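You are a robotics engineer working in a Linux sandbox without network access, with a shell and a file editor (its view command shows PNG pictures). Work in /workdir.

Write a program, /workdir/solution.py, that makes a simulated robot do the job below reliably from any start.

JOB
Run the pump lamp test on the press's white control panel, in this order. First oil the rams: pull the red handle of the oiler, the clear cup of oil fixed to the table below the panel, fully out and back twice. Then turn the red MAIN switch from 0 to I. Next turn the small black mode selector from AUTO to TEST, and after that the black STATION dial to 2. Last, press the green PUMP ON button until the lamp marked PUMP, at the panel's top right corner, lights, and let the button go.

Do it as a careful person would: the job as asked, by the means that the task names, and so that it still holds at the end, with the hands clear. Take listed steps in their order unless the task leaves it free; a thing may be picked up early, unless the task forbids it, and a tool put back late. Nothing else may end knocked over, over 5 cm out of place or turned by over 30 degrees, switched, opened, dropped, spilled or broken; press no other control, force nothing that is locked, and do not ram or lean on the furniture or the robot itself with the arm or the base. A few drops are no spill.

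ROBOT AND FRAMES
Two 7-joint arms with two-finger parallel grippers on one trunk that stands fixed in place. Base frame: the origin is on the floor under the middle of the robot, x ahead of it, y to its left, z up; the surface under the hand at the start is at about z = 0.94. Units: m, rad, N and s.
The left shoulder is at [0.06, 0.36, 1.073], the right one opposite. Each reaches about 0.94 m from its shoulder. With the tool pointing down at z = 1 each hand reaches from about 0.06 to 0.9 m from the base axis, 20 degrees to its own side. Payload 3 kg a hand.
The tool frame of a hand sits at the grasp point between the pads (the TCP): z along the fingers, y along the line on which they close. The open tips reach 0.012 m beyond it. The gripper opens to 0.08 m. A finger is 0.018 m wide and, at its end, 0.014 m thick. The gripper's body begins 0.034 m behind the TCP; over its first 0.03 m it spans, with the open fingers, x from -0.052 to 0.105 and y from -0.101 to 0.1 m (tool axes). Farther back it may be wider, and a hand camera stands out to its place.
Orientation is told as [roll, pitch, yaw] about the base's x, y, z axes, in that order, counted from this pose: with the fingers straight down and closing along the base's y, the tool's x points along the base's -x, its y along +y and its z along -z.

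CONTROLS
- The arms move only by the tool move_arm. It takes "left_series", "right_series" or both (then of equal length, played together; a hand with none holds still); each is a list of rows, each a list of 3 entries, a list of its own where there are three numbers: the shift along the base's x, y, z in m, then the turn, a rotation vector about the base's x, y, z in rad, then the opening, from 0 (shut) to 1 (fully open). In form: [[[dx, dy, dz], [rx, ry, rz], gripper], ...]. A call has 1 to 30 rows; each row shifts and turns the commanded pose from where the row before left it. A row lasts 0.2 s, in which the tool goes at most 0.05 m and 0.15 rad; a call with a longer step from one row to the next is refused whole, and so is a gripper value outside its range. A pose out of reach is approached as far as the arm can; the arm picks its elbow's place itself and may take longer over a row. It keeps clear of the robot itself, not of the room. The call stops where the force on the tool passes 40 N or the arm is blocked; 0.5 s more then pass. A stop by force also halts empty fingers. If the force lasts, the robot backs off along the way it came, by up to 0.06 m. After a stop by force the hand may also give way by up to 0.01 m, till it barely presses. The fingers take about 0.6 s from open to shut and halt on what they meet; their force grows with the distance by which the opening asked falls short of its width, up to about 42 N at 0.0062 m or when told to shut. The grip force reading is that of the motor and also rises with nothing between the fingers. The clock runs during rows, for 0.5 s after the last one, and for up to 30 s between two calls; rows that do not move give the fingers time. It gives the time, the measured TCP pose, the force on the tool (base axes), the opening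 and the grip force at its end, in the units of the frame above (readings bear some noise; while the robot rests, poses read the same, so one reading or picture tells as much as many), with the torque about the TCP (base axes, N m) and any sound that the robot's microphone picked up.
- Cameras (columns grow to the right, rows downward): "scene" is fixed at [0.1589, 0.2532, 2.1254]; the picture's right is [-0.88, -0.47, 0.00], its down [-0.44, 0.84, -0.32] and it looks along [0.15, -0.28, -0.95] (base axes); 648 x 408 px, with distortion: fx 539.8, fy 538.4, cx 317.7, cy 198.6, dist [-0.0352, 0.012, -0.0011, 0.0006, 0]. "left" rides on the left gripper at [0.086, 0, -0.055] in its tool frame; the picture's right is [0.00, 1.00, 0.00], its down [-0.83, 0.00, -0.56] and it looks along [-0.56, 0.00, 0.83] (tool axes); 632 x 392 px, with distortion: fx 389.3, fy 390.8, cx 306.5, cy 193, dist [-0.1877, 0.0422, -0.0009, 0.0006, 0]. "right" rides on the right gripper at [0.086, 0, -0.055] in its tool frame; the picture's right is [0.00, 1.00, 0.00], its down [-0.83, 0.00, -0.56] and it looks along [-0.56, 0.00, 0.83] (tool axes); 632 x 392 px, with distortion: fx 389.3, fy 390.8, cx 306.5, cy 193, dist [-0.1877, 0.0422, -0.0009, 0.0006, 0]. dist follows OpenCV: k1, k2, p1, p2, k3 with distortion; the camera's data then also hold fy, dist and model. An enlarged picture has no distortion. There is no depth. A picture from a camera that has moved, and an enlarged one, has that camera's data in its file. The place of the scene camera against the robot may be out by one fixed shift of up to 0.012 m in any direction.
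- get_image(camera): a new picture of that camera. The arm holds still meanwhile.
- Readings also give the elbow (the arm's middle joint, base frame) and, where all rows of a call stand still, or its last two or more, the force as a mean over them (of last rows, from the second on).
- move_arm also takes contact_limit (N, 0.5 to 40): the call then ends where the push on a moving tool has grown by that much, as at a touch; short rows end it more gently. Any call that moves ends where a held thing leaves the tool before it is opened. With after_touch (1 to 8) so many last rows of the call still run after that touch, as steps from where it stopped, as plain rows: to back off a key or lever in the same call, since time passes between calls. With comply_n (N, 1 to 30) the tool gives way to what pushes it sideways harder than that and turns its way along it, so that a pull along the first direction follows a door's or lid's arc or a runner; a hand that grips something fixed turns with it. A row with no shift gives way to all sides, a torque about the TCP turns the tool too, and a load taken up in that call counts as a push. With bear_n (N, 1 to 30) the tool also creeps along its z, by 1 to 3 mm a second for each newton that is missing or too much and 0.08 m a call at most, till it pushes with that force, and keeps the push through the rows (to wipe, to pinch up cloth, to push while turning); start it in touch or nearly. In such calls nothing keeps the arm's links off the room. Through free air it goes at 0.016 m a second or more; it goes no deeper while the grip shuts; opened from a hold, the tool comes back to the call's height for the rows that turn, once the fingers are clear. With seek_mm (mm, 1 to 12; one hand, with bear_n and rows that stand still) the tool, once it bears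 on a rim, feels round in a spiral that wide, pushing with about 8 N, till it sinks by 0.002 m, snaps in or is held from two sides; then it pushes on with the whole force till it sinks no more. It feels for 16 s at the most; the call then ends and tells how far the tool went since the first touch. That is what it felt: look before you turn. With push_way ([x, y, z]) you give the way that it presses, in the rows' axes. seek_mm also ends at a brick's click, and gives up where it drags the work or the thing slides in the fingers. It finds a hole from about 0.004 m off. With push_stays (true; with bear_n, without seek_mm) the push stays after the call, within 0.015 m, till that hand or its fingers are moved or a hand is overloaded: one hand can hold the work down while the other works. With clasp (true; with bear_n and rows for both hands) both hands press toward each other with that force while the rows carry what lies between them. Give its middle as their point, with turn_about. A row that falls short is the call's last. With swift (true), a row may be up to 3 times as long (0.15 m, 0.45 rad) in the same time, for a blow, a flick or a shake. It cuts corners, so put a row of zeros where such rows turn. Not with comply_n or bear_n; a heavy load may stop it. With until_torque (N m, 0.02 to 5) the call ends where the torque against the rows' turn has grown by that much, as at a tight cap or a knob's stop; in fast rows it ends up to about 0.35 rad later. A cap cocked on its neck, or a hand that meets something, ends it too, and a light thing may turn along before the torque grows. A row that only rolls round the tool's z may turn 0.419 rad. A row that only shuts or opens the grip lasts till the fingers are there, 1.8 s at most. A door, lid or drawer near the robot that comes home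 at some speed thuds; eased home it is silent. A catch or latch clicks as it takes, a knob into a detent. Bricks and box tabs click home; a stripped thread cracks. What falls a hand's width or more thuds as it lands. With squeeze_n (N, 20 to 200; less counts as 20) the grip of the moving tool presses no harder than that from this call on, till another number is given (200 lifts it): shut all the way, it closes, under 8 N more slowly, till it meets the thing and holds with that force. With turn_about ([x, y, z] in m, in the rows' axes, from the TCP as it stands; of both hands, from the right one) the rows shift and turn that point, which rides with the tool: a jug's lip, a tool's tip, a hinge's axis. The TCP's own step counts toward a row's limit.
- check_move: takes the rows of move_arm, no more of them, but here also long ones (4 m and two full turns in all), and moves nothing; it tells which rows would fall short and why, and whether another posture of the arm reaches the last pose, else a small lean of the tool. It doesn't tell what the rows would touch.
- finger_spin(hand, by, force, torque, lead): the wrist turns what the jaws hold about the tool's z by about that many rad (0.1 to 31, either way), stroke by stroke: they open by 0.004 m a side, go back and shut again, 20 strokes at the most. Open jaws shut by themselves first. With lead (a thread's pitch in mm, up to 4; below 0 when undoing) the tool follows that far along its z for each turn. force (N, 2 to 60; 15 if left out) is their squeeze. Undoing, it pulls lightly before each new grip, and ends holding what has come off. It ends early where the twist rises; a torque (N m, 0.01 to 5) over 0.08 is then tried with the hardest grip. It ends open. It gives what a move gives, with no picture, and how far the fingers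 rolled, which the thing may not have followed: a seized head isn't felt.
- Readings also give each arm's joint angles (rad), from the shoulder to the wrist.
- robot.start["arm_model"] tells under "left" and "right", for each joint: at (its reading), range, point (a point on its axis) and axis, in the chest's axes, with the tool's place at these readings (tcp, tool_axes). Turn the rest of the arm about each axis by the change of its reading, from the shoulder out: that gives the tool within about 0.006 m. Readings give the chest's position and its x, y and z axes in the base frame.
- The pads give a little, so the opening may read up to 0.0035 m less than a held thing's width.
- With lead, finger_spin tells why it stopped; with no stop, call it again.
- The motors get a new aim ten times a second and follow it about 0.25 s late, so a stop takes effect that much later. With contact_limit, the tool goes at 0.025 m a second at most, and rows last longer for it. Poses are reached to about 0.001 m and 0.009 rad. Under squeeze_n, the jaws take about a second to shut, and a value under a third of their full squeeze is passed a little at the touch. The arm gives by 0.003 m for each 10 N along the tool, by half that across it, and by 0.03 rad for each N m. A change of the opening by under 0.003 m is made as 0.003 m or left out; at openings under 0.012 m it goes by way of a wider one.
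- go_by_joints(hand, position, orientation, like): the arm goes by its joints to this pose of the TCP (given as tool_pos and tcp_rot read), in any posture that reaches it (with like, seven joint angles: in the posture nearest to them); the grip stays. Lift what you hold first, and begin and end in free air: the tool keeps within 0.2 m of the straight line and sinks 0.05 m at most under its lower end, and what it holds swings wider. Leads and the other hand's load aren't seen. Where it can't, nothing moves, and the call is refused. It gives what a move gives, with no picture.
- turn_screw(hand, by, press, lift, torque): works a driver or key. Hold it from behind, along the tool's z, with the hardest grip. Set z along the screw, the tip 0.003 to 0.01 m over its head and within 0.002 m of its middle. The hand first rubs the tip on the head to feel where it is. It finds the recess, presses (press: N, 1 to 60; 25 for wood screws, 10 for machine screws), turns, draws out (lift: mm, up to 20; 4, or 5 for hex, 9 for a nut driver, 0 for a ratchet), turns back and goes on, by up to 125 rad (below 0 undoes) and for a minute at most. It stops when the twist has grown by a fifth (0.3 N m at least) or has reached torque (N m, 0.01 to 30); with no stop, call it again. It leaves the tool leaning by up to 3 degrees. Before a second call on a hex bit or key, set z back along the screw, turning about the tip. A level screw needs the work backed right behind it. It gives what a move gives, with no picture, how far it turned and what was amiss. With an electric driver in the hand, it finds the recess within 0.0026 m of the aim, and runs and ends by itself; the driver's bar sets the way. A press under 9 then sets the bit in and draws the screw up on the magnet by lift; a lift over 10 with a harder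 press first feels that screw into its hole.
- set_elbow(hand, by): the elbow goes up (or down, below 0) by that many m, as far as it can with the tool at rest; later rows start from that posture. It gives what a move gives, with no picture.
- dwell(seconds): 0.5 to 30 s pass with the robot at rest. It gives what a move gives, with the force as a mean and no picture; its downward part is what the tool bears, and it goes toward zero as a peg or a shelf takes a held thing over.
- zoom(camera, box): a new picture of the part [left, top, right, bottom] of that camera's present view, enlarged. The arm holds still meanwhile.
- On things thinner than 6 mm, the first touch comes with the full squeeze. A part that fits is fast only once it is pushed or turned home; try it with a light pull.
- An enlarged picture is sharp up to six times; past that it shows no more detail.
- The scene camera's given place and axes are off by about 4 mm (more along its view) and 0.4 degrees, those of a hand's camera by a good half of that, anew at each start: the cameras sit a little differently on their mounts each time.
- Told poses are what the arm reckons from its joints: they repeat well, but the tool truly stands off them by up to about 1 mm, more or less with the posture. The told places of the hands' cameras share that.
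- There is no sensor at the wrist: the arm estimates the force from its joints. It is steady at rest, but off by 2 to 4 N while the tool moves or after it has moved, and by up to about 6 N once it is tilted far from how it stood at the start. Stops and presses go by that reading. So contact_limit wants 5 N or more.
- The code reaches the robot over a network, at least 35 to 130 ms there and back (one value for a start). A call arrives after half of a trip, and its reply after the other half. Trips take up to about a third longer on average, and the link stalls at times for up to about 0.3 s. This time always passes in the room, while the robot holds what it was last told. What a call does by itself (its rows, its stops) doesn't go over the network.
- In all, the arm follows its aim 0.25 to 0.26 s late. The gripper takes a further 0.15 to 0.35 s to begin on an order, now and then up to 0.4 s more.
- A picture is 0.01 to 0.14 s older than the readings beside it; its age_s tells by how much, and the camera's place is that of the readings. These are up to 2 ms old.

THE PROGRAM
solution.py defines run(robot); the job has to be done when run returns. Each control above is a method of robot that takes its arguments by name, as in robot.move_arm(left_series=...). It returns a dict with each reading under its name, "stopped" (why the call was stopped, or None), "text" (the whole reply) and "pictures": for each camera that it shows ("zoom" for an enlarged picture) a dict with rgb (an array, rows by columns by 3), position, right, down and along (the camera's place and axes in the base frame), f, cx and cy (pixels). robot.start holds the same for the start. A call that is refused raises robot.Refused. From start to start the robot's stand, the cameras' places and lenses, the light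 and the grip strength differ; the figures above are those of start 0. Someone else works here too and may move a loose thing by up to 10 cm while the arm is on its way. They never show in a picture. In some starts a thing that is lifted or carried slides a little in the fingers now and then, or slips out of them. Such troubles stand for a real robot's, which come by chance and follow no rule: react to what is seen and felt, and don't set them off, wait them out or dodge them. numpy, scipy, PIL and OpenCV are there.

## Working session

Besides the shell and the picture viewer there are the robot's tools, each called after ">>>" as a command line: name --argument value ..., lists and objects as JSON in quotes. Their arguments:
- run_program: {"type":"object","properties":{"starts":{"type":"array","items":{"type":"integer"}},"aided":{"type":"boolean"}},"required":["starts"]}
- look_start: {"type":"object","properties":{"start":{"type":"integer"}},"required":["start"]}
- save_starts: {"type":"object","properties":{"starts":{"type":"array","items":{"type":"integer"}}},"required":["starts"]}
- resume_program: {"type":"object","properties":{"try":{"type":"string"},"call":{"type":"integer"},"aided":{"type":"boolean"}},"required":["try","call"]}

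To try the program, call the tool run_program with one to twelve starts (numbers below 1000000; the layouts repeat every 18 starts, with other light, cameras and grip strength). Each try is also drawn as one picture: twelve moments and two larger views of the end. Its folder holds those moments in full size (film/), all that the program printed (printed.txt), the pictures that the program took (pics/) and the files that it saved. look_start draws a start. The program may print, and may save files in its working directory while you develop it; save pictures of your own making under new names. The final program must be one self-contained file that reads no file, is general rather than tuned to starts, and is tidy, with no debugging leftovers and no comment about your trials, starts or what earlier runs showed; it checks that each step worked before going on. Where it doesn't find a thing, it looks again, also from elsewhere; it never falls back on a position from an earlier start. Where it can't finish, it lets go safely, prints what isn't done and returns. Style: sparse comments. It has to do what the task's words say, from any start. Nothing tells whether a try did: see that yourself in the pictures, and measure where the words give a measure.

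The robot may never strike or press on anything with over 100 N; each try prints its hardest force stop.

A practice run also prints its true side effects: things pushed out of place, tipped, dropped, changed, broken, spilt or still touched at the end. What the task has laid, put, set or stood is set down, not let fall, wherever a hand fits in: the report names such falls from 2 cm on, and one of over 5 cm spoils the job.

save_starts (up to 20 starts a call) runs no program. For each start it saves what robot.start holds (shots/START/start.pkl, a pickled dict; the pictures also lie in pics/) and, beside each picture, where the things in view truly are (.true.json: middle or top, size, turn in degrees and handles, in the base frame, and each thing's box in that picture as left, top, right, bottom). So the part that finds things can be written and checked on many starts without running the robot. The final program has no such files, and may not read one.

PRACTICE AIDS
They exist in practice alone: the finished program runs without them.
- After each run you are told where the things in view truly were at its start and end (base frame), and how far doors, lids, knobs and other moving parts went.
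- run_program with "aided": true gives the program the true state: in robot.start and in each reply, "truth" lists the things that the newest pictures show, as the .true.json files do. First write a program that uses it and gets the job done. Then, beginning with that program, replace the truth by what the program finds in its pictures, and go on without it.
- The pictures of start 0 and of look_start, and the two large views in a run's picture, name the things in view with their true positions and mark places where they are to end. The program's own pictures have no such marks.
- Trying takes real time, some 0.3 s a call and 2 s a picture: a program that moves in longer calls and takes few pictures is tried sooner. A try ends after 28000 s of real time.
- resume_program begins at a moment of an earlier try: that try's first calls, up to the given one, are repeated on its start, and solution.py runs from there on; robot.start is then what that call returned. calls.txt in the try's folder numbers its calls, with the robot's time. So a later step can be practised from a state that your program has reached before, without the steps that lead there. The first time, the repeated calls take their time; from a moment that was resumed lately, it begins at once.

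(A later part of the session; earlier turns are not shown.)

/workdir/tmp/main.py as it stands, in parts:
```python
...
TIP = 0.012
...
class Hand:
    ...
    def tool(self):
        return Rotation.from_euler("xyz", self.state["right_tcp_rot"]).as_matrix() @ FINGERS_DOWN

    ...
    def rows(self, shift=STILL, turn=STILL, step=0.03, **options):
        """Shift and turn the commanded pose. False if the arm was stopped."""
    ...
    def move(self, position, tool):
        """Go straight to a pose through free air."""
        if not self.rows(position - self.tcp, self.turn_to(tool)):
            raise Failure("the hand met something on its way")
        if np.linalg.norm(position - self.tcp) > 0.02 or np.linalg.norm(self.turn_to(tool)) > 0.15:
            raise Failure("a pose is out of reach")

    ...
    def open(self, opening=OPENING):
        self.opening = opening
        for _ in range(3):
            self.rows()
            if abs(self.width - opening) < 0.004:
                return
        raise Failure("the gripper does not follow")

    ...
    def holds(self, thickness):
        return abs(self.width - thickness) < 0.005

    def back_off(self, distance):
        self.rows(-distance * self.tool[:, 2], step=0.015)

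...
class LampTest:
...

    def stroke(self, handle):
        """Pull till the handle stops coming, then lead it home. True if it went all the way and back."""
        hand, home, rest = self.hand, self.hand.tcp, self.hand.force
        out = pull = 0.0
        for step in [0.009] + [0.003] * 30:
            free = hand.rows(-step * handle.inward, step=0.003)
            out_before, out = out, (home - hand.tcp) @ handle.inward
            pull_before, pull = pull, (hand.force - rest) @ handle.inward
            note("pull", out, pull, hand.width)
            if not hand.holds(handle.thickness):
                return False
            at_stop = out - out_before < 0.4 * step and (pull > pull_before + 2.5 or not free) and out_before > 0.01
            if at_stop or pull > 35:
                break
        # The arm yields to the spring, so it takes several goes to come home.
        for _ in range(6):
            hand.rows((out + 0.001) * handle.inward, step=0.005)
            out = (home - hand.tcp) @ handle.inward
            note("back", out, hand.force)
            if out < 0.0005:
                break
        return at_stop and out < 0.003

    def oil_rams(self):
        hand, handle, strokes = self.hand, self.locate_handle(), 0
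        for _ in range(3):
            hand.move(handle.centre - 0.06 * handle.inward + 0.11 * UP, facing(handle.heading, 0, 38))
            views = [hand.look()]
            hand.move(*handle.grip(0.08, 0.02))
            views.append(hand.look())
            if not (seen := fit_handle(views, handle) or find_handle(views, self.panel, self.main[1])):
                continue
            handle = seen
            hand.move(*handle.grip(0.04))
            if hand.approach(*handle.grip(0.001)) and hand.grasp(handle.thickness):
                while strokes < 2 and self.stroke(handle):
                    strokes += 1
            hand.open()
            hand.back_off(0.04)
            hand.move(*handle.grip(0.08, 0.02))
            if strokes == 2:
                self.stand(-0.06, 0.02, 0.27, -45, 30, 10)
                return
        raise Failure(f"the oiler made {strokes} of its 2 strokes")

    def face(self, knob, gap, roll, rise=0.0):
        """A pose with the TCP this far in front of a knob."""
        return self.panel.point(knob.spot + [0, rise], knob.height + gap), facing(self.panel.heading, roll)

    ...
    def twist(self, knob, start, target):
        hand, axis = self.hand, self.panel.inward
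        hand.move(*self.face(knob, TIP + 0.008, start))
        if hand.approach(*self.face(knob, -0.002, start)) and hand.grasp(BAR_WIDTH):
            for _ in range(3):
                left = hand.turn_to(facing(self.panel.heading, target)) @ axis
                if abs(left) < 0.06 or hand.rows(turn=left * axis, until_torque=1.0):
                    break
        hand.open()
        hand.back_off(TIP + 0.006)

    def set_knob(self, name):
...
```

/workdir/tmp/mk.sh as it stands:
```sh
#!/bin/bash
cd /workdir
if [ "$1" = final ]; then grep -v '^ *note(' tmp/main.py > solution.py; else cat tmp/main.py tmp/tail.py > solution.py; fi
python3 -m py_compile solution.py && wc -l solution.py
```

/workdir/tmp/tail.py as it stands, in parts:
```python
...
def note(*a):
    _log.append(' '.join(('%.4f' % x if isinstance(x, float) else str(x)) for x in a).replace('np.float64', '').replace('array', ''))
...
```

```bash
cd /workdir/tmp; python3 - <<'E'
s=open('main.py').read()
a=s.index("    def stroke(self"); b=s.index("    def oil_rams")
s=s[:a]+'''    def stroke(self, handle, home, rest):
        """Pull till the handle stops coming, then lead it home. True if it went all the way and back."""
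        hand, pads = self.hand, self.hand.tool[:, 1]

        def feel():
            # Travel is taken square to the pads, where it stays true if the bar slides along them.
            return (home - hand.tcp) @ pads / (handle.inward @ pads), (hand.force - rest) @ handle.inward

        out, pull = feel()
        for step in [0.009] + [0.003] * 30:
            free = hand.rows(-step * handle.inward, step=0.003)
            (out_before, pull_before), (out, pull) = (out, pull), feel()
            note("pull", out, pull, hand.width)
            if not hand.holds(handle.thickness):
                return False
            stalled = out_before > 0.01 and out - out_before < 0.4 * step
            at_stop = stalled and (pull > min(pull_before + 2.5, 30) or not free)
            if at_stop or pull > 35:
                break
        # The arm yields to the spring, so it takes several goes to come home.
        for _ in range(6):
            hand.rows((out + 0.001) * handle.inward, step=0.005)
            out, pull = feel()
            note("back", out, pull)
            if out < 0.0005 or pull < -2:
                break
        return at_stop and out < 0.003

'''+s[b:]
s=s.replace('''                while strokes < 2 and self.stroke(handle):
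''','''                home, rest = hand.tcp, hand.force
                while strokes < 2 and self.stroke(handle, home, rest):
''')
s=s.replace('''        hand.back_off(TIP + 0.006)
''','''        hand.back_off(TIP + 0.008)
        # Level the hand before drawing back, since a low end of it would pass over the oiler.
        hand.move(*self.face(knob, TIP + 0.008, 0, 0.01))
''')
open('main.py','w').write(s)
E
./mk.sh
python3 - <<'E'
import glob,re,numpy as np
P=[]
for f in glob.glob('/workdir/runs/01[01]_*/log.txt'):
    L=open(f).read().split('\n'); prev=None
    for i,l in enumerate(L):
        if l.startswith('pull'):
            p=np.array(list(map(float,re.findall(r'\[([^\]]*)\]',L[i-1])[0].split()))); o=-p[0]-p[2]/np.tan(np.radians(38)); out,F=map(float,l.split()[1:3])
            if prev is not None and 0.008<out<0.034: P.append(((o-prev[0])*1000,F-prev[1]))
            prev=(o,F)
        elif l.startswith('back'): prev=None
P=np.array(P); print(len(P),P.mean(0),P.std(0),P.min(0),P.max(0),np.corrcoef(P.T)[0,1])
E
```

```text
831 solution.py
148 [2.51670274 1.12826892] [0.33518771 0.72796838] [ 1.8    -1.6001] [3.32799416 3.1047    ] 0.15108389898862923
```

>>> run_program --starts '[25,28,29,30]'

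```text
start 25: the program ran to its end; ended at 201 s after 135 calls; force stops 0; side effects: none; picture: runs/012_start25/film.png
truly, at the start (base frame, m): oiler handle middle [0.325, 0.03, 0.985], slid to -0.0 (shut 0.0, open 0.035); main switch middle [0.537, -0.166, 1.216], turned to -90.0 degrees (shut -90.0, open 0.0); mode selector middle [0.535, 0.017, 1.265], turned to -40.0 degrees (shut -40.0, open 40.0); station selector middle [0.537, -0.074, 1.216], turned to 60.0 degrees (shut -60.0, open 60.0); pump on button middle [0.544, 0.017, 1.345], slid to -0.0 (shut 0.0, open 0.005); ram up button middle [0.544, -0.166, 1.345], slid to -0.0 (shut 0.0, open 0.005); ram down button middle [0.544, -0.257, 1.345], slid to -0.0 (shut 0.0, open 0.005); pump off button middle [0.544, -0.074, 1.345], slid to -0.0 (shut 0.0, open 0.005); emergency stop button middle [0.527, -0.257, 1.216], slid to 0.0 (shut 0.0, open 0.008); cycle button middle [0.544, 0.017, 1.216], slid to -0.0 (shut 0.0, open 0.005); oiler lid middle [0.4, 0.03, 1.144], turned 0.0 degrees
truly, at the end (base frame, m): oiler handle middle [0.325, 0.03, 0.985], slid to -0.0 (shut 0.0, open 0.035); main switch middle [0.537, -0.166, 1.216], turned to -0.0 degrees (shut -90.0, open 0.0); mode selector middle [0.535, 0.017, 1.265], turned to 39.7 degrees (shut -40.0, open 40.0); station selector middle [0.537, -0.074, 1.216], turned to -20.1 degrees (shut -60.0, open 60.0); pump on button middle [0.544, 0.017, 1.345], slid to -0.0 (shut 0.0, open 0.005); ram up button middle [0.544, -0.166, 1.345], slid to -0.0 (shut 0.0, open 0.005); pump off button middle [0.544, -0.074, 1.345], slid to -0.0 (shut 0.0, open 0.005); ram down button middle [0.544, -0.257, 1.345], slid to -0.0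 (shut 0.0, open 0.005); emergency stop button middle [0.527, -0.257, 1.216], slid to 0.0 (shut 0.0, open 0.008); oiler lid middle [0.4, 0.03, 1.144], turned 0.0 degrees
truly, parts that move: oiler handle slides from 0 (shut) to 35 (open) mm: -0 at the start, -0 to 35 on the way, -0 at the end; main switch turns from -90 (shut) to 0 (open) degrees: -90 at the start, -90 to 0 on the way, -0 at the end; mode selector turns from -40 (shut) to 40 (open) degrees: -40 at the start, -40 to 39.7 on the way, 39.7 at the end; station selector turns from -60 (shut) to 60 (open) degrees: 60 at the start, -20.1 to 60 on the way, -20.1 at the end; pump on button slides from 0 (shut) to 5 (open) mm: -0 at the start, -0 to 4.2 on the way, -0 at the end; ram up button slides from 0 (shut) to 5 (open) mm: -0 at the start, -0 to -0 on the way, -0 at the end; ram down button slides from 0 (shut) to 5 (open) mm: -0 at the start, -0 to -0 on the way, -0 at the end; pump off button slides from 0 (shut) to 5 (open) mm: -0 at the start, -0 to -0 on the way, -0 at the end
Done: the rams are oiled, the knobs are set and the PUMP lamp is lit.

start 28: the program ran to its end; ended at 183 s after 134 calls; force stops 0; side effects: none; picture: runs/012_start28/film.png
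truly, at the start (base frame, m): oiler handle middle [0.325, 0.03, 0.985], slid to -0.0 (shut 0.0, open 0.035); main switch middle [0.537, -0.166, 1.216], turned to -90.0 degrees (shut -90.0, open 0.0); mode selector middle [0.535, 0.017, 1.265], turned to -40.0 degrees (shut -40.0, open 40.0); station selector middle [0.537, -0.074, 1.216], turned to 60.0 degrees (shut -60.0, open 60.0); pump on button middle [0.544, 0.017, 1.345], slid to -0.0 (shut 0.0, open 0.005); ram up button middle [0.544, -0.166, 1.345], slid to -0.0 (shut 0.0, open 0.005); ram down button middle [0.544, -0.257, 1.345], slid to -0.0 (shut 0.0, open 0.005); pump off button middle [0.544, -0.074, 1.345], slid to -0.0 (shut 0.0, open 0.005); emergency stop button middle [0.527, -0.257, 1.216], slid to 0.0 (shut 0.0, open 0.008); cycle button middle [0.544, 0.017, 1.216], slid to -0.0 (shut 0.0, open 0.005); oiler lid middle [0.4, 0.03, 1.144], turned 0.0 degrees
truly, at the end (base frame, m): oiler handle middle [0.325, 0.03, 0.985], slid to -0.0 (shut 0.0, open 0.035); main switch middle [0.537, -0.166, 1.216], turned to 0.0 degrees (shut -90.0, open 0.0); mode selector middle [0.535, 0.017, 1.265], turned to 40.0 degrees (shut -40.0, open 40.0); station selector middle [0.537, -0.074, 1.216], turned to -20.3 degrees (shut -60.0, open 60.0); pump on button middle [0.544, 0.017, 1.345], slid to -0.0 (shut 0.0, open 0.005); ram up button middle [0.544, -0.166, 1.345], slid to -0.0 (shut 0.0, open 0.005); pump off button middle [0.544, -0.074, 1.345], slid to -0.0 (shut 0.0, open 0.005); ram down button middle [0.544, -0.257, 1.345], slid to -0.0 (shut 0.0, open 0.005); emergency stop button middle [0.527, -0.257, 1.216], slid to 0.0 (shut 0.0, open 0.008); oiler lid middle [0.4, 0.03, 1.144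], turned 0.0 degrees
truly, parts that move: oiler handle slides from 0 (shut) to 35 (open) mm: -0 at the start, -0 to 35 on the way, -0 at the end; main switch turns from -90 (shut) to 0 (open) degrees: -90 at the start, -90 to 0 on the way, 0 at the end; mode selector turns from -40 (shut) to 40 (open) degrees: -40 at the start, -40 to 40 on the way, 40 at the end; station selector turns from -60 (shut) to 60 (open) degrees: 60 at the start, -20.3 to 60 on the way, -20.3 at the end; pump on button slides from 0 (shut) to 5 (open) mm: -0 at the start, -0 to 4.2 on the way, -0 at the end; ram up button slides from 0 (shut) to 5 (open) mm: -0 at the start, -0 to -0 on the way, -0 at the end; ram down button slides from 0 (shut) to 5 (open) mm: -0 at the start, -0 to -0 on the way, -0 at the end; pump off button slides from 0 (shut) to 5 (open) mm: -0 at the start, -0 to -0 on the way, -0 at the end
Done: the rams are oiled, the knobs are set and the PUMP lamp is lit.

start 29: the program ran to its end; ended at 192 s after 137 calls; force stops 0; side effects: none; picture: runs/012_start29/film.png
truly, at the start (base frame, m): oiler handle middle [0.325, 0.08, 0.985], slid to -0.0 (shut 0.0, open 0.035); main switch middle [0.537, -0.116, 1.216], turned to -90.0 degrees (shut -90.0, open 0.0); mode selector middle [0.535, 0.067, 1.265], turned to -40.0 degrees (shut -40.0, open 40.0); station selector middle [0.537, -0.024, 1.216], turned to 60.0 degrees (shut -60.0, open 60.0); pump on button middle [0.544, 0.067, 1.345], slid to -0.0 (shut 0.0, open 0.005); ram up button middle [0.544, -0.116, 1.345], slid to -0.0 (shut 0.0, open 0.005); pump off button middle [0.544, -0.024, 1.345], slid to -0.0 (shut 0.0, open 0.005); ram down button middle [0.544, -0.207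, 1.345], slid to -0.0 (shut 0.0, open 0.005); emergency stop button middle [0.527, -0.207, 1.216], slid to 0.0 (shut 0.0, open 0.008); cycle button middle [0.544, 0.067, 1.216], slid to -0.0 (shut 0.0, open 0.005); oiler lid middle [0.4, 0.08, 1.144], turned 0.0 degrees
truly, at the end (base frame, m): oiler handle middle [0.325, 0.08, 0.985], slid to -0.0 (shut 0.0, open 0.035); main switch middle [0.537, -0.116, 1.216], turned to -0.0 degrees (shut -90.0, open 0.0); mode selector middle [0.535, 0.067, 1.265], turned to 40.0 degrees (shut -40.0, open 40.0); station selector middle [0.537, -0.024, 1.216], turned to -20.5 degrees (shut -60.0, open 60.0); pump on button middle [0.544, 0.067, 1.345], slid to -0.0 (shut 0.0, open 0.005); ram up button middle [0.544, -0.116, 1.345], slid to -0.0 (shut 0.0, open 0.005); pump off button middle [0.544, -0.024, 1.345], slid to -0.0 (shut 0.0, open 0.005); ram down button middle [0.544, -0.207, 1.345], slid to -0.0 (shut 0.0, open 0.005); emergency stop button middle [0.527, -0.207, 1.216], slid to 0.0 (shut 0.0, open 0.008); cycle button middle [0.544, 0.067, 1.216], slid to -0.0 (shut 0.0, open 0.005); oiler lid middle [0.4, 0.08, 1.144], turned 0.0 degrees
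truly, parts that move: oiler handle slides from 0 (shut) to 35 (open) mm: -0 at the start, -0 to 35 on the way, -0 at the end; main switch turns from -90 (shut) to 0 (open) degrees: -90 at the start, -90 to 0 on the way, -0 at the end; mode selector turns from -40 (shut) to 40 (open) degrees: -40 at the start, -40 to 40 on the way, 40 at the end; station selector turns from -60 (shut) to 60 (open) degrees: 60 at the start, -20.5 to 60 on the way, -20.5 at the end; pump on button slides from 0 (shut) to 5 (open) mm: -0 at the start, -0 to 4.2 on the way, -0 at the end; ram up button slides from 0 (shut) to 5 (open) mm: -0 at the start, -0 to -0 on the way, -0 at the end; pump off button slides from 0 (shut) to 5 (open) mm: -0 at the start, -0 to -0 on the way, -0 at the end; ram down button slides from 0 (shut) to 5 (open) mm: -0 at the start, -0 to -0 on the way, -0 at the end
Done: the rams are oiled, the knobs are set and the PUMP lamp is lit.

start 30: the program ran to its end; ended at 190 s after 136 calls; force stops 0; side effects: none; picture: runs/012_start30/film.png
truly, at the start (base frame, m): oiler handle middle [0.325, 0.08, 0.985], slid to -0.0 (shut 0.0, open 0.035); main switch middle [0.537, -0.116, 1.216], turned to -90.0 degrees (shut -90.0, open 0.0); mode selector middle [0.535, 0.067, 1.265], turned to -40.0 degrees (shut -40.0, open 40.0); station selector middle [0.537, -0.024, 1.216], turned to 60.0 degrees (shut -60.0, open 60.0); pump on button middle [0.544, 0.067, 1.345], slid to -0.0 (shut 0.0, open 0.005); ram up button middle [0.544, -0.116, 1.345], slid to -0.0 (shut 0.0, open 0.005); pump off button middle [0.544, -0.024, 1.345], slid to -0.0 (shut 0.0, open 0.005); ram down button middle [0.544, -0.207, 1.345], slid to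 -0.0 (shut 0.0, open 0.005); cycle button middle [0.544, 0.067, 1.216], slid to -0.0 (shut 0.0, open 0.005); oiler lid middle [0.4, 0.08, 1.144], turned 0.0 degrees; emergency stop button middle [0.527, -0.207, 1.216], slid to 0.0 (shut 0.0, open 0.008); oil pad tin middle [0.6, -0.03, 0.948], turned 0.0 degrees
truly, at the end (base frame, m): oiler handle middle [0.325, 0.08, 0.985], slid to -0.0 (shut 0.0, open 0.035); main switch middle [0.537, -0.116, 1.216], turned to -0.0 degrees (shut -90.0, open 0.0); mode selector middle [0.535, 0.067, 1.265], turned to 40.0 degrees (shut -40.0, open 40.0); station selector middle [0.537, -0.024, 1.216], turned to -20.8 degrees (shut -60.0, open 60.0); pump on button middle [0.544, 0.067, 1.345], slid to -0.0 (shut 0.0, open 0.005); ram up button middle [0.544, -0.116, 1.345], slid to -0.0 (shut 0.0, open 0.005); pump off button middle [0.544, -0.024, 1.345], slid to -0.0 (shut 0.0, open 0.005); ram down button middle [0.544, -0.207, 1.345], slid to -0.0 (shut 0.0, open 0.005); emergency stop button middle [0.527, -0.207, 1.216], slid to 0.0 (shut 0.0, open 0.008); oiler lid middle [0.4, 0.08, 1.144], turned 0.0 degrees; oil pad tin middle [0.6, -0.03, 0.948], turned 0.0 degrees
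truly, parts that move: oiler handle slides from 0 (shut) to 35 (open) mm: -0 at the start, -0 to 35 on the way, -0 at the end; main switch turns from -90 (shut) to 0 (open) degrees: -90 at the start, -90 to 0 on the way, -0 at the end; mode selector turns from -40 (shut) to 40 (open) degrees: -40 at the start, -40 to 40 on the way, 40 at the end; station selector turns from -60 (shut) to 60 (open) degrees: 60 at the start, -20.8 to 60 on the way, -20.8 at the end; pump on button slides from 0 (shut) to 5 (open) mm: -0 at the start, -0 to 4 on the way, -0 at the end; ram up button slides from 0 (shut) to 5 (open) mm: -0 at the start, -0 to -0 on the way, -0 at the end; pump off button slides from 0 (shut) to 5 (open) mm: -0 at the start, -0 to -0 on the way, -0 at the end; ram down button slides from 0 (shut) to 5 (open) mm: -0 at the start, -0 to -0 on the way, -0 at the end
Done: the rams are oiled, the knobs are set and the PUMP lamp is lit.
```

```bash
cd /workdir; ls; ls runs | tail -20; cat tmp/mk.sh; cat tmp/tail.py; wc -l tmp/main.py
```

```text
__pycache__
pics
runs
shots
solution.py
start0
tmp
006_start14
007_start14
008_start12
008_start13
008_start5
008_start7
009_start18
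009_start19
009_start20
010_start21
011_start22
011_start23
011_start24
011_start25
011_start26
011_start27
012_start25
012_start28
012_start29
012_start30
#!/bin/bash
cd /workdir
if [ "$1" = final ]; then grep -v '^ *note(' tmp/main.py > solution.py; else cat tmp/main.py tmp/tail.py > solution.py; fi
python3 -m py_compile solution.py && wc -l solution.py


import pickle, warnings
warnings.simplefilter('ignore', UserWarning)
_pic = [0]
_init = View.__init__
def init(self, picture, *a):
    _pic[0] = picture; _init(self, picture, *a)
View.__init__ = init
np.set_printoptions(precision=4, suppress=True, linewidth=220)
_log = []
def note(*a):
    _log.append(' '.join(('%.4f' % x if isinstance(x, float) else str(x)) for x in a).replace('np.float64', '').replace('array', ''))
_run, _look, _rows = run, Hand.look, Hand.rows
_n = [0]
def look(self):
    v = _look(self)
    pickle.dump(dict(pic=_pic[0], p=self.tcp, R=self.tool, w=self.width, mount=self.mount), open('v%02d.pkl' % _n[0], 'wb'))
    cv2.imwrite('v%02d.png' % _n[0], v.rgb[..., ::-1]); note('view', _n[0]); _n[0] += 1
    return v
def rows(self, shift=STILL, turn=STILL, step=0.03, **o):
    ok = _rows(self, shift, turn, step, **o); l = self.state
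    ex = [x for x in l['text'].split('\n') if not x.startswith(('left_', 'right_', 'chest', 'clock', 'truth', 'right joints'))]
    note('  . t', '%.1f' % l['clock'], self.tcp, Rotation.from_matrix(self.tool @ FINGERS_AHEAD.T).as_euler('xyz', degrees=True).round(1), 'F', l['right_wrist_force'], 'T', l['right_wrist_torque'], 'w', self.width, 'g', l['right_grip_force'], 'q', np.round(l['right_joint angles'], 2), '' if ok else 'STOP ' + str(l['stopped']), ex or '')
    return ok
Hand.look, Hand.rows = look, rows
def run(robot):
    try:
        _run(robot)
    finally:
        open('log.txt', 'w').write('\n'.join(_log) + '\n')
800 tmp/main.py
```

```bash
cd /workdir; sed -n 1,420p tmp/main.py
```

```text
"""Pump lamp test: oil the rams, set MAIN, mode and STATION, then start the pump."""
from dataclasses import dataclass
from itertools import combinations, product

import cv2
import numpy as np
from scipy import ndimage
from scipy.optimize import least_squares, linear_sum_assignment
from scipy.spatial import ConvexHull
from scipy.spatial.transform import Rotation

UP = np.array([0.0, 0.0, 1.0])
STILL = np.zeros(3)
FINGERS_DOWN = np.diag([-1.0, 1.0, -1.0])
FINGERS_AHEAD = np.array([[0.0, 0.0, 1.0], [0.0, -1.0, 0.0], [1.0, 0.0, 0.0]])
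FULL_OPENING = 0.08
OPENING = 0.036
TIP = 0.012
BAR_WIDTH = 0.012
DISC_HEIGHT = 0.010
LENS_HEIGHT = 0.005


class Failure(Exception):
    pass


def unit(v):
    return v / np.linalg.norm(v, axis=-1, keepdims=True)


def dial(angle):
    """The direction on the panel at this many degrees clockwise from straight up."""
    return np.stack([np.sin(np.radians(angle)), np.cos(np.radians(angle))], -1)


def bearing(offset):
    return np.degrees(np.arctan2(offset[0], offset[1]))


def facing(heading, roll=0.0, pitch=0.0):
    """Tool axes, in degrees from fingers ahead and camera on top; pitch tips the fingers down."""
    return Rotation.from_euler("xyz", [roll, pitch, heading], degrees=True).as_matrix() @ FINGERS_AHEAD


CIRCLE = dial(np.arange(0, 360, 10))


# ---------------------------------------------------------------- pictures

class View:
    """A picture of the hand camera, with its geometry."""

    def __init__(self, picture, tcp, tool, opening):
        self.rgb = np.asarray(picture["rgb"])
        self.image = balanced(self.rgb)
        self.matrix = np.array([[picture["f"], 0, picture["cx"]],
                                [0, picture.get("fy", picture["f"]), picture["cy"]], [0, 0, 1.0]])
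        self.dist = np.array(picture.get("dist", np.zeros(5)), float)
        self.told_position = np.array(picture["position"], float)
        self.told_axes = np.array([picture[k] for k in ("right", "down", "along")], float)
        self.correct(np.zeros(6))
        self.clear = np.zeros(self.rgb.shape[:2], np.uint8)
        self.clear[2:-2, 2:-2] = 1
        for side in (-1, 1):
            finger = [(x, side * (opening / 2 + y), z) for x in (-0.015, 0.015)
                      for y, z in ((-0.006, TIP), (0.018, TIP), (-0.006, -0.015), (0.034, -0.015))]
            pixels = self.project(tcp + np.array(finger) @ tool.T).astype(np.int32)
            cv2.fillConvexPoly(self.clear, cv2.convexHull(pixels), 0)

    def correct(self, mount):
        """Apply the camera's mounting error: a shift and a turn in its own axes."""
        self.position = self.told_position + mount[:3] @ self.told_axes
        self.axes = Rotation.from_rotvec(mount[3:]).as_matrix() @ self.told_axes

    def flat(self, points):
        local = (points - self.position) @ self.axes.T
        return local[..., :2] / np.maximum(local[..., 2:], 1e-3)

    def project(self, points):
        x, y = np.moveaxis(self.flat(points), -1, 0)
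        k1, k2, p1, p2, k3 = self.dist
        r2 = np.minimum(x * x + y * y, 1.6)
        radial = 1 + r2 * (k1 + r2 * (k2 + r2 * k3))
        xd = x * radial + 2 * p1 * x * y + p2 * (r2 + 2 * x * x)
        yd = y * radial + 2 * p2 * x * y + p1 * (r2 + 2 * y * y)
        return np.stack([xd, yd], -1) * self.matrix.diagonal()[:2] + self.matrix[:2, 2]

    def undistort(self, pixels):
        pixels = np.array(pixels, float).reshape(-1, 1, 2)
        return cv2.undistortPointsIter(pixels, self.matrix, self.dist, None, None, (3, 30, 1e-9))[:, 0]

    def rays(self, flat):
        return unit(np.c_[flat, np.ones(len(flat))] @ self.axes)

    def sample(self, points):
        """Colours at a grid of points, and where they are in sight."""
        x, y = np.moveaxis(self.project(points).astype(np.float32), -1, 0)
        colours = cv2.remap(self.image, x, y, cv2.INTER_LINEAR, borderMode=cv2.BORDER_REPLICATE)
        return colours, cv2.remap(self.clear, x, y, cv2.INTER_NEAREST) > 0


def balanced(rgb):
    """Colours as fractions of the white paint that fills much of the picture."""
    level = rgb.min(-1)
    white = np.median(rgb[level >= np.percentile(level, 60)], 0)
    return (rgb / np.maximum(white, 1)).astype(np.float32)


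def colour_mask(image, colour):
    r, g, b = np.moveaxis(image, -1, 0)
    if colour == "red":
        return (r > 1.5 * np.maximum(g, b)) & (r - g > np.maximum(1.7 * (g - b), 0.08))
    if colour == "yellow":
        return (g > 1.5 * b) & (r > 0.95 * g) & (r < 1.75 * g) & (g > 0.3)
    if colour == "green":
        return (g > 1.6 * r) & (g > 1.25 * b) & (g > 0.3)
    return (image.mean(-1) < 0.42) & (r < g + 0.15)


def morph(image, operation, radius):
    kernel = cv2.getStructuringElement(cv2.MORPH_ELLIPSE, (2 * radius + 1, 2 * radius + 1))
    return cv2.morphologyEx(image.astype(np.uint8) if image.dtype == bool else image, operation, kernel)


def outlines(mask, seen, thin=0):
    """Blobs that are wholly in sight, with holes filled and strokes under 2 * thin pixels removed."""
    mask = morph(ndimage.binary_fill_holes(mask), cv2.MORPH_OPEN, thin)
    inside = ndimage.binary_erosion(seen, iterations=2)
    found = [c[:, 0] for c in cv2.findContours(mask, cv2.RETR_EXTERNAL, cv2.CHAIN_APPROX_NONE)[0]]
    return [o for o in found if inside[o[:, 1], o[:, 0]].all() and cv2.contourArea(o) > 8]


@dataclass
class Blob:
    centre: np.ndarray
    length: float
    width: float
    fill: float

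    @classmethod
    def of(cls, outline):
        scaled = (outline * 1000).astype(np.float32)
        m, sides = cv2.moments(scaled), cv2.minAreaRect(scaled)[1]
        centre = np.array([m["m10"], m["m01"]]) / m["m00"]
        return cls(centre / 1000, max(sides) / 1000, min(sides) / 1000, m["m00"] / np.prod(sides))


def triangulate(a, flat_a, b, flat_b):
    """Nearest points to pairs of rays, and the gaps between the rays."""
    ra, rb, base = a.rays(flat_a), b.rays(flat_b), b.position - a.position
    cos = np.sum(ra * rb, 1)
    sin2 = np.maximum(1 - cos ** 2, 1e-9)
    pa = a.position + ra * ((ra @ base - cos * (rb @ base)) / sin2)[:, None]
    pb = b.position + rb * ((cos * (ra @ base) - rb @ base) / sin2)[:, None]
    return (pa + pb) / 2, np.linalg.norm(pa - pb, axis=1)


def locate(views, colour):
    """Things of this colour that two views agree on, as blobs in space."""
    seen = [(view, Blob.of(view.undistort(outline))) for view in views
            for outline in outlines(colour_mask(view.image, colour), view.clear, 2)]
    things = []
    for (a, blob_a), (b, blob_b) in combinations(seen, 2):
        if np.linalg.norm(a.position - b.position) < 0.03:
            continue
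        (point,), (gap,) = triangulate(a, blob_a.centre[None], b, blob_b.centre[None])
        depths = np.array([(point - view.position) @ view.axes[2] for view in (a, b)])
        lengths, widths = depths * [blob_a.length, blob_b.length], depths * [blob_a.width, blob_b.width]
        if gap < 0.004 and depths.min() > 0.05 and lengths.max() < 1.35 * lengths.min():
            things.append(Blob(point, lengths.mean(), widths.mean(), min(blob_a.fill, blob_b.fill)))
    return things


def edges(view):
    """Edge points, and the direction in which the picture brightens at each."""
    green = cv2.GaussianBlur(view.image[..., 1], (0, 0), 0.8)
    dx, dy = ((cv2.Sobel(green, -1, *order) * 1000).astype(np.int16) for order in ((1, 0), (0, 1)))
    y, x = np.nonzero(cv2.Canny(dx, dy, 200, 400, L2gradient=True) & view.clear)
    return view.undistort(np.c_[x, y]), unit(np.c_[dx[y, x], dy[y, x]].astype(float))


def outline_gaps(view, solids, flat):
    """Pixels from each point to the outline of these convex solids, and the outline's normal there."""
    sides = [ConvexHull(view.flat(solid)).equations for solid in solids]
    gaps = [flat @ side[:, :2].T + side[:, 2] for side in sides]
    normals = np.array([side[gap.argmax(1), :2] for side, gap in zip(sides, gaps)])
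    gaps = np.array([gap.max(1) for gap in gaps]) * view.matrix[0, 0]
    return gaps.min(0), normals[gaps.argmin(0), np.arange(len(flat))]


def fit_solids(model, guess, slack, views):
    """Fit the solids model(x), darker than their background, to the views' edges.

    slack is how far x may stray from the guess. Returns x and the number of edge points that it explains.
    """
    found, step = [edges(view) for view in views], np.zeros(len(guess))
    for band in (8.0, 5.0, 3.0, 2.0):
        chosen = []
        for view, (flat, rise) in zip(views, found):
            gaps, normals = outline_gaps(view, model(guess + step * slack), flat)
            chosen.append(flat[(np.abs(gaps) < band) & (np.sum(normals * rise, 1) > 0.85)])

        def errors(s):
            solids = model(guess + s * slack)
            return np.concatenate([outline_gaps(v, solids, flat)[0] for v, flat in zip(views, chosen)] + [s])

        fit = least_squares(errors, step, loss="cauchy", f_scale=band / 3, max_nfev=15)
        step = fit.x
    return guess + step * slack, np.sum(np.abs(fit.fun[:-len(guess)]) < 1.2)


def features(image, seen):
    grey = cv2.convertScaleAbs(image.mean(-1), alpha=230)
    points, marks = cv2.SIFT_create(1500, contrastThreshold=0.025, enable_precise_upscale=True) \
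        .detectAndCompute(grey, seen.astype(np.uint8))
    return np.array([p.pt for p in points]).reshape(-1, 2), marks


def matches(marks_a, marks_b):
    if marks_a is None or marks_b is None:
        return np.zeros((2, 0), int)
    found = cv2.BFMatcher(crossCheck=True).match(marks_a, marks_b)
    return np.array([(m.queryIdx, m.trainIdx) for m in found if m.distance < 260], int).reshape(-1, 2).T


# ---------------------------------------------------------------- the panel

class Panel:
    """The panel's upright face. Spots on it are (rightward, upward); heights are toward the robot."""

    def __init__(self, heading, distance):
        self.heading, self.distance = heading, distance
        self.inward = facing(heading)[:, 2]
        self.across = np.array([np.cross(self.inward, UP), UP])

    def point(self, spot, height=0.0):
        return np.asarray(spot) @ self.across + (self.distance - height) * self.inward

    def spot(self, point):
        return point @ self.across.T

    def height(self, point):
        return self.distance - point @ self.inward

    def hit(self, view, flat):
        rays = view.rays(flat)
        return self.spot(view.position + rays * (self.height(view.position) / (rays @ self.inward))[:, None])


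class Patch:
    """A square of the panel, redrawn square-on from each view."""

    def __init__(self, views, panel, centre, half, pixel, height=0.0):
        self.pixel, self.corner = pixel, np.asarray(centre) + [-half, half]
        steps = np.arange(round(2 * half / pixel) + 1)
        self.grid = self.spots(np.stack(np.meshgrid(steps, steps), -1))
        samples = [view.sample(panel.point(self.grid, height)) for view in views]
        self.images, self.seen = (np.array(part) for part in zip(*samples))

    def spots(self, pixels):
        return self.corner + pixels * [self.pixel, -self.pixel]

    def outlines(self, colour, thin):
        """Blobs that have this colour in every view that shows them."""
        seen = self.seen.any(0)
        agreed = seen & np.all(colour_mask(self.images, colour) | ~self.seen, 0)
        agreed = morph(agreed, cv2.MORPH_CLOSE, round(0.003 / self.pixel))
        return [self.spots(o) for o in outlines(agreed, seen, round(thin / self.pixel))]

    def middling(self, layers):
        """The median of one layer a view, over the views that show each place."""
        return np.ma.median(np.ma.array(layers, mask=~self.seen), 0).filled(0)


def find_panel(a, b):
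    """The upright plane that holds most of the detail in two views, and the middle of that detail."""
    (pixels_a, marks_a), (pixels_b, marks_b) = (features(view.image, view.clear) for view in (a, b))
    i, j = matches(marks_a, marks_b)
    if len(i) < 20:
        return None
    points, gaps = triangulate(a, a.undistort(pixels_a[i]), b, b.undistort(pixels_b[j]))
    depth = (points - a.position) @ a.axes[2]
    points = points[(gaps < 0.002) & (depth > 0.14) & (depth < 0.9)]
    best, most = None, 14
    for heading in range(-35, 36):
        distances = points @ facing(heading)[:, 2]
        for near in np.abs(distances[:, None] - distances) < 0.004:
            if near.sum() > most and np.ptp(np.percentile(points[near, 2], [10, 90])) > 0.03:
                best, most = points[near], near.sum()
    if best is None:
        return None
    slope, offset = np.polyfit(best[:, 1], best[:, 0], 1)
    panel = Panel(-np.degrees(np.arctan(slope)), offset / np.hypot(1, slope))
    return panel, panel.spot(np.median(best, 0))


def calibrate(views, panel, spot):
    """The plane and camera mount under which the print agrees in all views, and how many marks do."""
    patch, found, pairs = Patch(views, panel, spot, 0.22, 0.0008), [], []
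    for view, image, seen in zip(views, patch.images, patch.seen):
        pixels, marks = features(image, morph(seen, cv2.MORPH_ERODE, 8))
        spots = patch.spots(pixels)
        found.append((view, spots, view.flat(panel.point(spots)), marks))
    for (a, spots_a, flat_a, marks_a), (b, spots_b, flat_b, marks_b) in combinations(found, 2):
        i, j = matches(marks_a, marks_b)
        near = np.linalg.norm(spots_a[i] - spots_b[j], axis=1) < 0.025
        pairs.append((a, flat_a[i[near]], b, flat_b[j[near]]))
    slack = np.array([0.0025] * 3 + [0.004] * 3 + [3.0, 0.02])

    def apply(step):
        x = step * slack
        for view in views:
            view.correct(x[:6])
        return Panel(panel.heading + x[6], panel.distance + x[7]), x[:6]

    def errors(step):
        plane = apply(step)[0]
        gaps = [1000 * (plane.hit(a, flat_a) - plane.hit(b, flat_b)).ravel() for a, flat_a, b, flat_b in pairs]
        return np.concatenate(gaps + [0.5 * step])

    step = np.zeros(8)
    for tolerance in (4.0, 1.5, 0.6):
        fit = least_squares(errors, step, loss="cauchy", f_scale=tolerance)
        step = fit.x
    return *apply(step), np.sum(np.linalg.norm(fit.fun[:-8].reshape(-1, 2), axis=1) < 1.0)


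def find_main(view, panel, spot):
    """MAIN is the red knob on a square yellow plate; the emergency stop's plate is round."""
    patch = Patch([view], panel, spot, 0.3, 0.001)
    red = [Blob.of(outline) for outline in patch.outlines("red", 0.003)]
    for outline in patch.outlines("yellow", 0):
        low, high = outline.min(0), outline.max(0)
        side = high[0] - low[0]
        middle = np.array([low[0] + side / 2, high[1] - side / 2])
        corners = [np.linalg.norm(outline - [u, high[1]], axis=1).min() for u in (low[0], high[0])]
        if (0.05 < side < 0.1 and max(corners) < 0.13 * side
                and any(np.linalg.norm(blob.centre - middle) < 0.7 * side for blob in red)):
            return middle
    return None


@dataclass
class Knob:
    """A disc with a bar across it, which bears a white pointer."""
    spot: np.ndarray
    angle: float
    radius: float
    height: float


def find_pointer(views, panel, spot, radius, heights):
    """The knob whose white line the views agree on at one of these heights, or None."""
    layers = []
    for height in heights:
        patch = Patch(views, panel, spot, radius + 0.008, 0.0004, height)
        lines = patch.middling([morph(image.min(-1), cv2.MORPH_TOPHAT, 7) for image in patch.images])
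        layers.append(lines * (np.linalg.norm(patch.grid - spot, axis=-1) < radius + 0.002))
    strengths = [cv2.GaussianBlur(lines, (0, 0), 3) for lines in layers]
    best, *peak = np.unravel_index(np.argmax(strengths), np.shape(strengths))
    lines, level = layers[best], layers[best][tuple(peak)]
    if level < 0.25:
        return None
    labels = ndimage.label(lines > 0.5 * level)[0]
    line = patch.grid[labels == labels[tuple(peak)]]
    if len(line) < 30:
        return None
    spread, axes = np.linalg.eigh(np.cov(line.T))
    offset = line.mean(0) - spot
    along, aside = offset @ axes[:, 1], offset @ axes[:, 0]
    if spread[1] < 4 * spread[0] or abs(aside) > 0.3 * radius or abs(along) < 0.2 * radius:
        return None
    note("line", level, len(line), spread[1] / spread[0], aside / radius, along / radius)
    return Knob(spot + aside * axes[:, 0], bearing(along * axes[:, 1]), radius, heights[best])


def fit_knob(views, panel, knob):
    """The knob's place and size refined by its outline, or None."""
    def model(x):
        rim = x[:2] + x[3] * CIRCLE
        bar = x[:2] + np.array(list(product((-1, 1), repeat=2))) @ [x[5] * dial(x[2]), x[6] * dial(x[2] + 90)]
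        return [np.vstack([panel.point(rim), panel.point(rim, DISC_HEIGHT)]),
                np.vstack([panel.point(bar, DISC_HEIGHT), panel.point(bar, x[4])])]

    guess = np.r_[knob.spot, knob.angle, knob.radius, knob.height, knob.radius, BAR_WIDTH / 2]
    x, support = fit_solids(model, guess, np.array([0.002, 0.002, 2, 0.002, 0.001, 0.002, 0.0005]), views)
    note('knob', x, support, len(views))
    return Knob(x[:2], *x[2:5]) if support > 150 else None


def find_knobs(views, panel, spot, colour):
    """The knobs of this colour, smallest first."""
    knobs = []
    for outline in Patch(views, panel, spot, 0.25, 0.001).outlines(colour, 0.007):
        blob = Blob.of(outline)
        if blob.length < 0.07:
            knob = find_pointer(views, panel, blob.centre, blob.width / 2, np.arange(0.02, 0.04, 0.001))
            knobs.append(knob and fit_knob(views, panel, knob))
    return sorted(filter(None, knobs), key=lambda knob: knob.radius)


def glyph(ink):
    """Ink centred and scaled by its spread, so that shapes can be compared."""
    m = cv2.moments(ink.astype(np.float32))
    tall = np.sqrt(m["mu02"] / m["m00"])
    wide = max(np.sqrt(m["mu20"] / m["m00"]), 0.5 * tall)
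    y, x = np.mgrid[-2:2:32j, -2:2:64j]
    shape = ndimage.map_coordinates(ink * 1.0, [m["m01"] / m["m00"] + tall * y, m["m10"] / m["m00"] + wide * x], order=1)
    shape = ndimage.gaussian_filter(shape, 2).ravel()
    return unit(shape - shape.mean())


def read_labels(views, panel, spot, radius, words):
    """The bearing of each word in the print round a control, or None."""
    patch = Patch(views, panel, spot, 0.06, 0.0004)
    ink = patch.middling([morph(image[..., 0], cv2.MORPH_BLACKHAT, 8) for image in patch.images])
    strokes = (ink > 0.22) & (np.linalg.norm(patch.grid - spot, axis=-1) > radius + 0.002)
    labels, count = ndimage.label(ndimage.binary_dilation(strokes, np.ones((3, 9))))
    shapes, bearings = [], []
```

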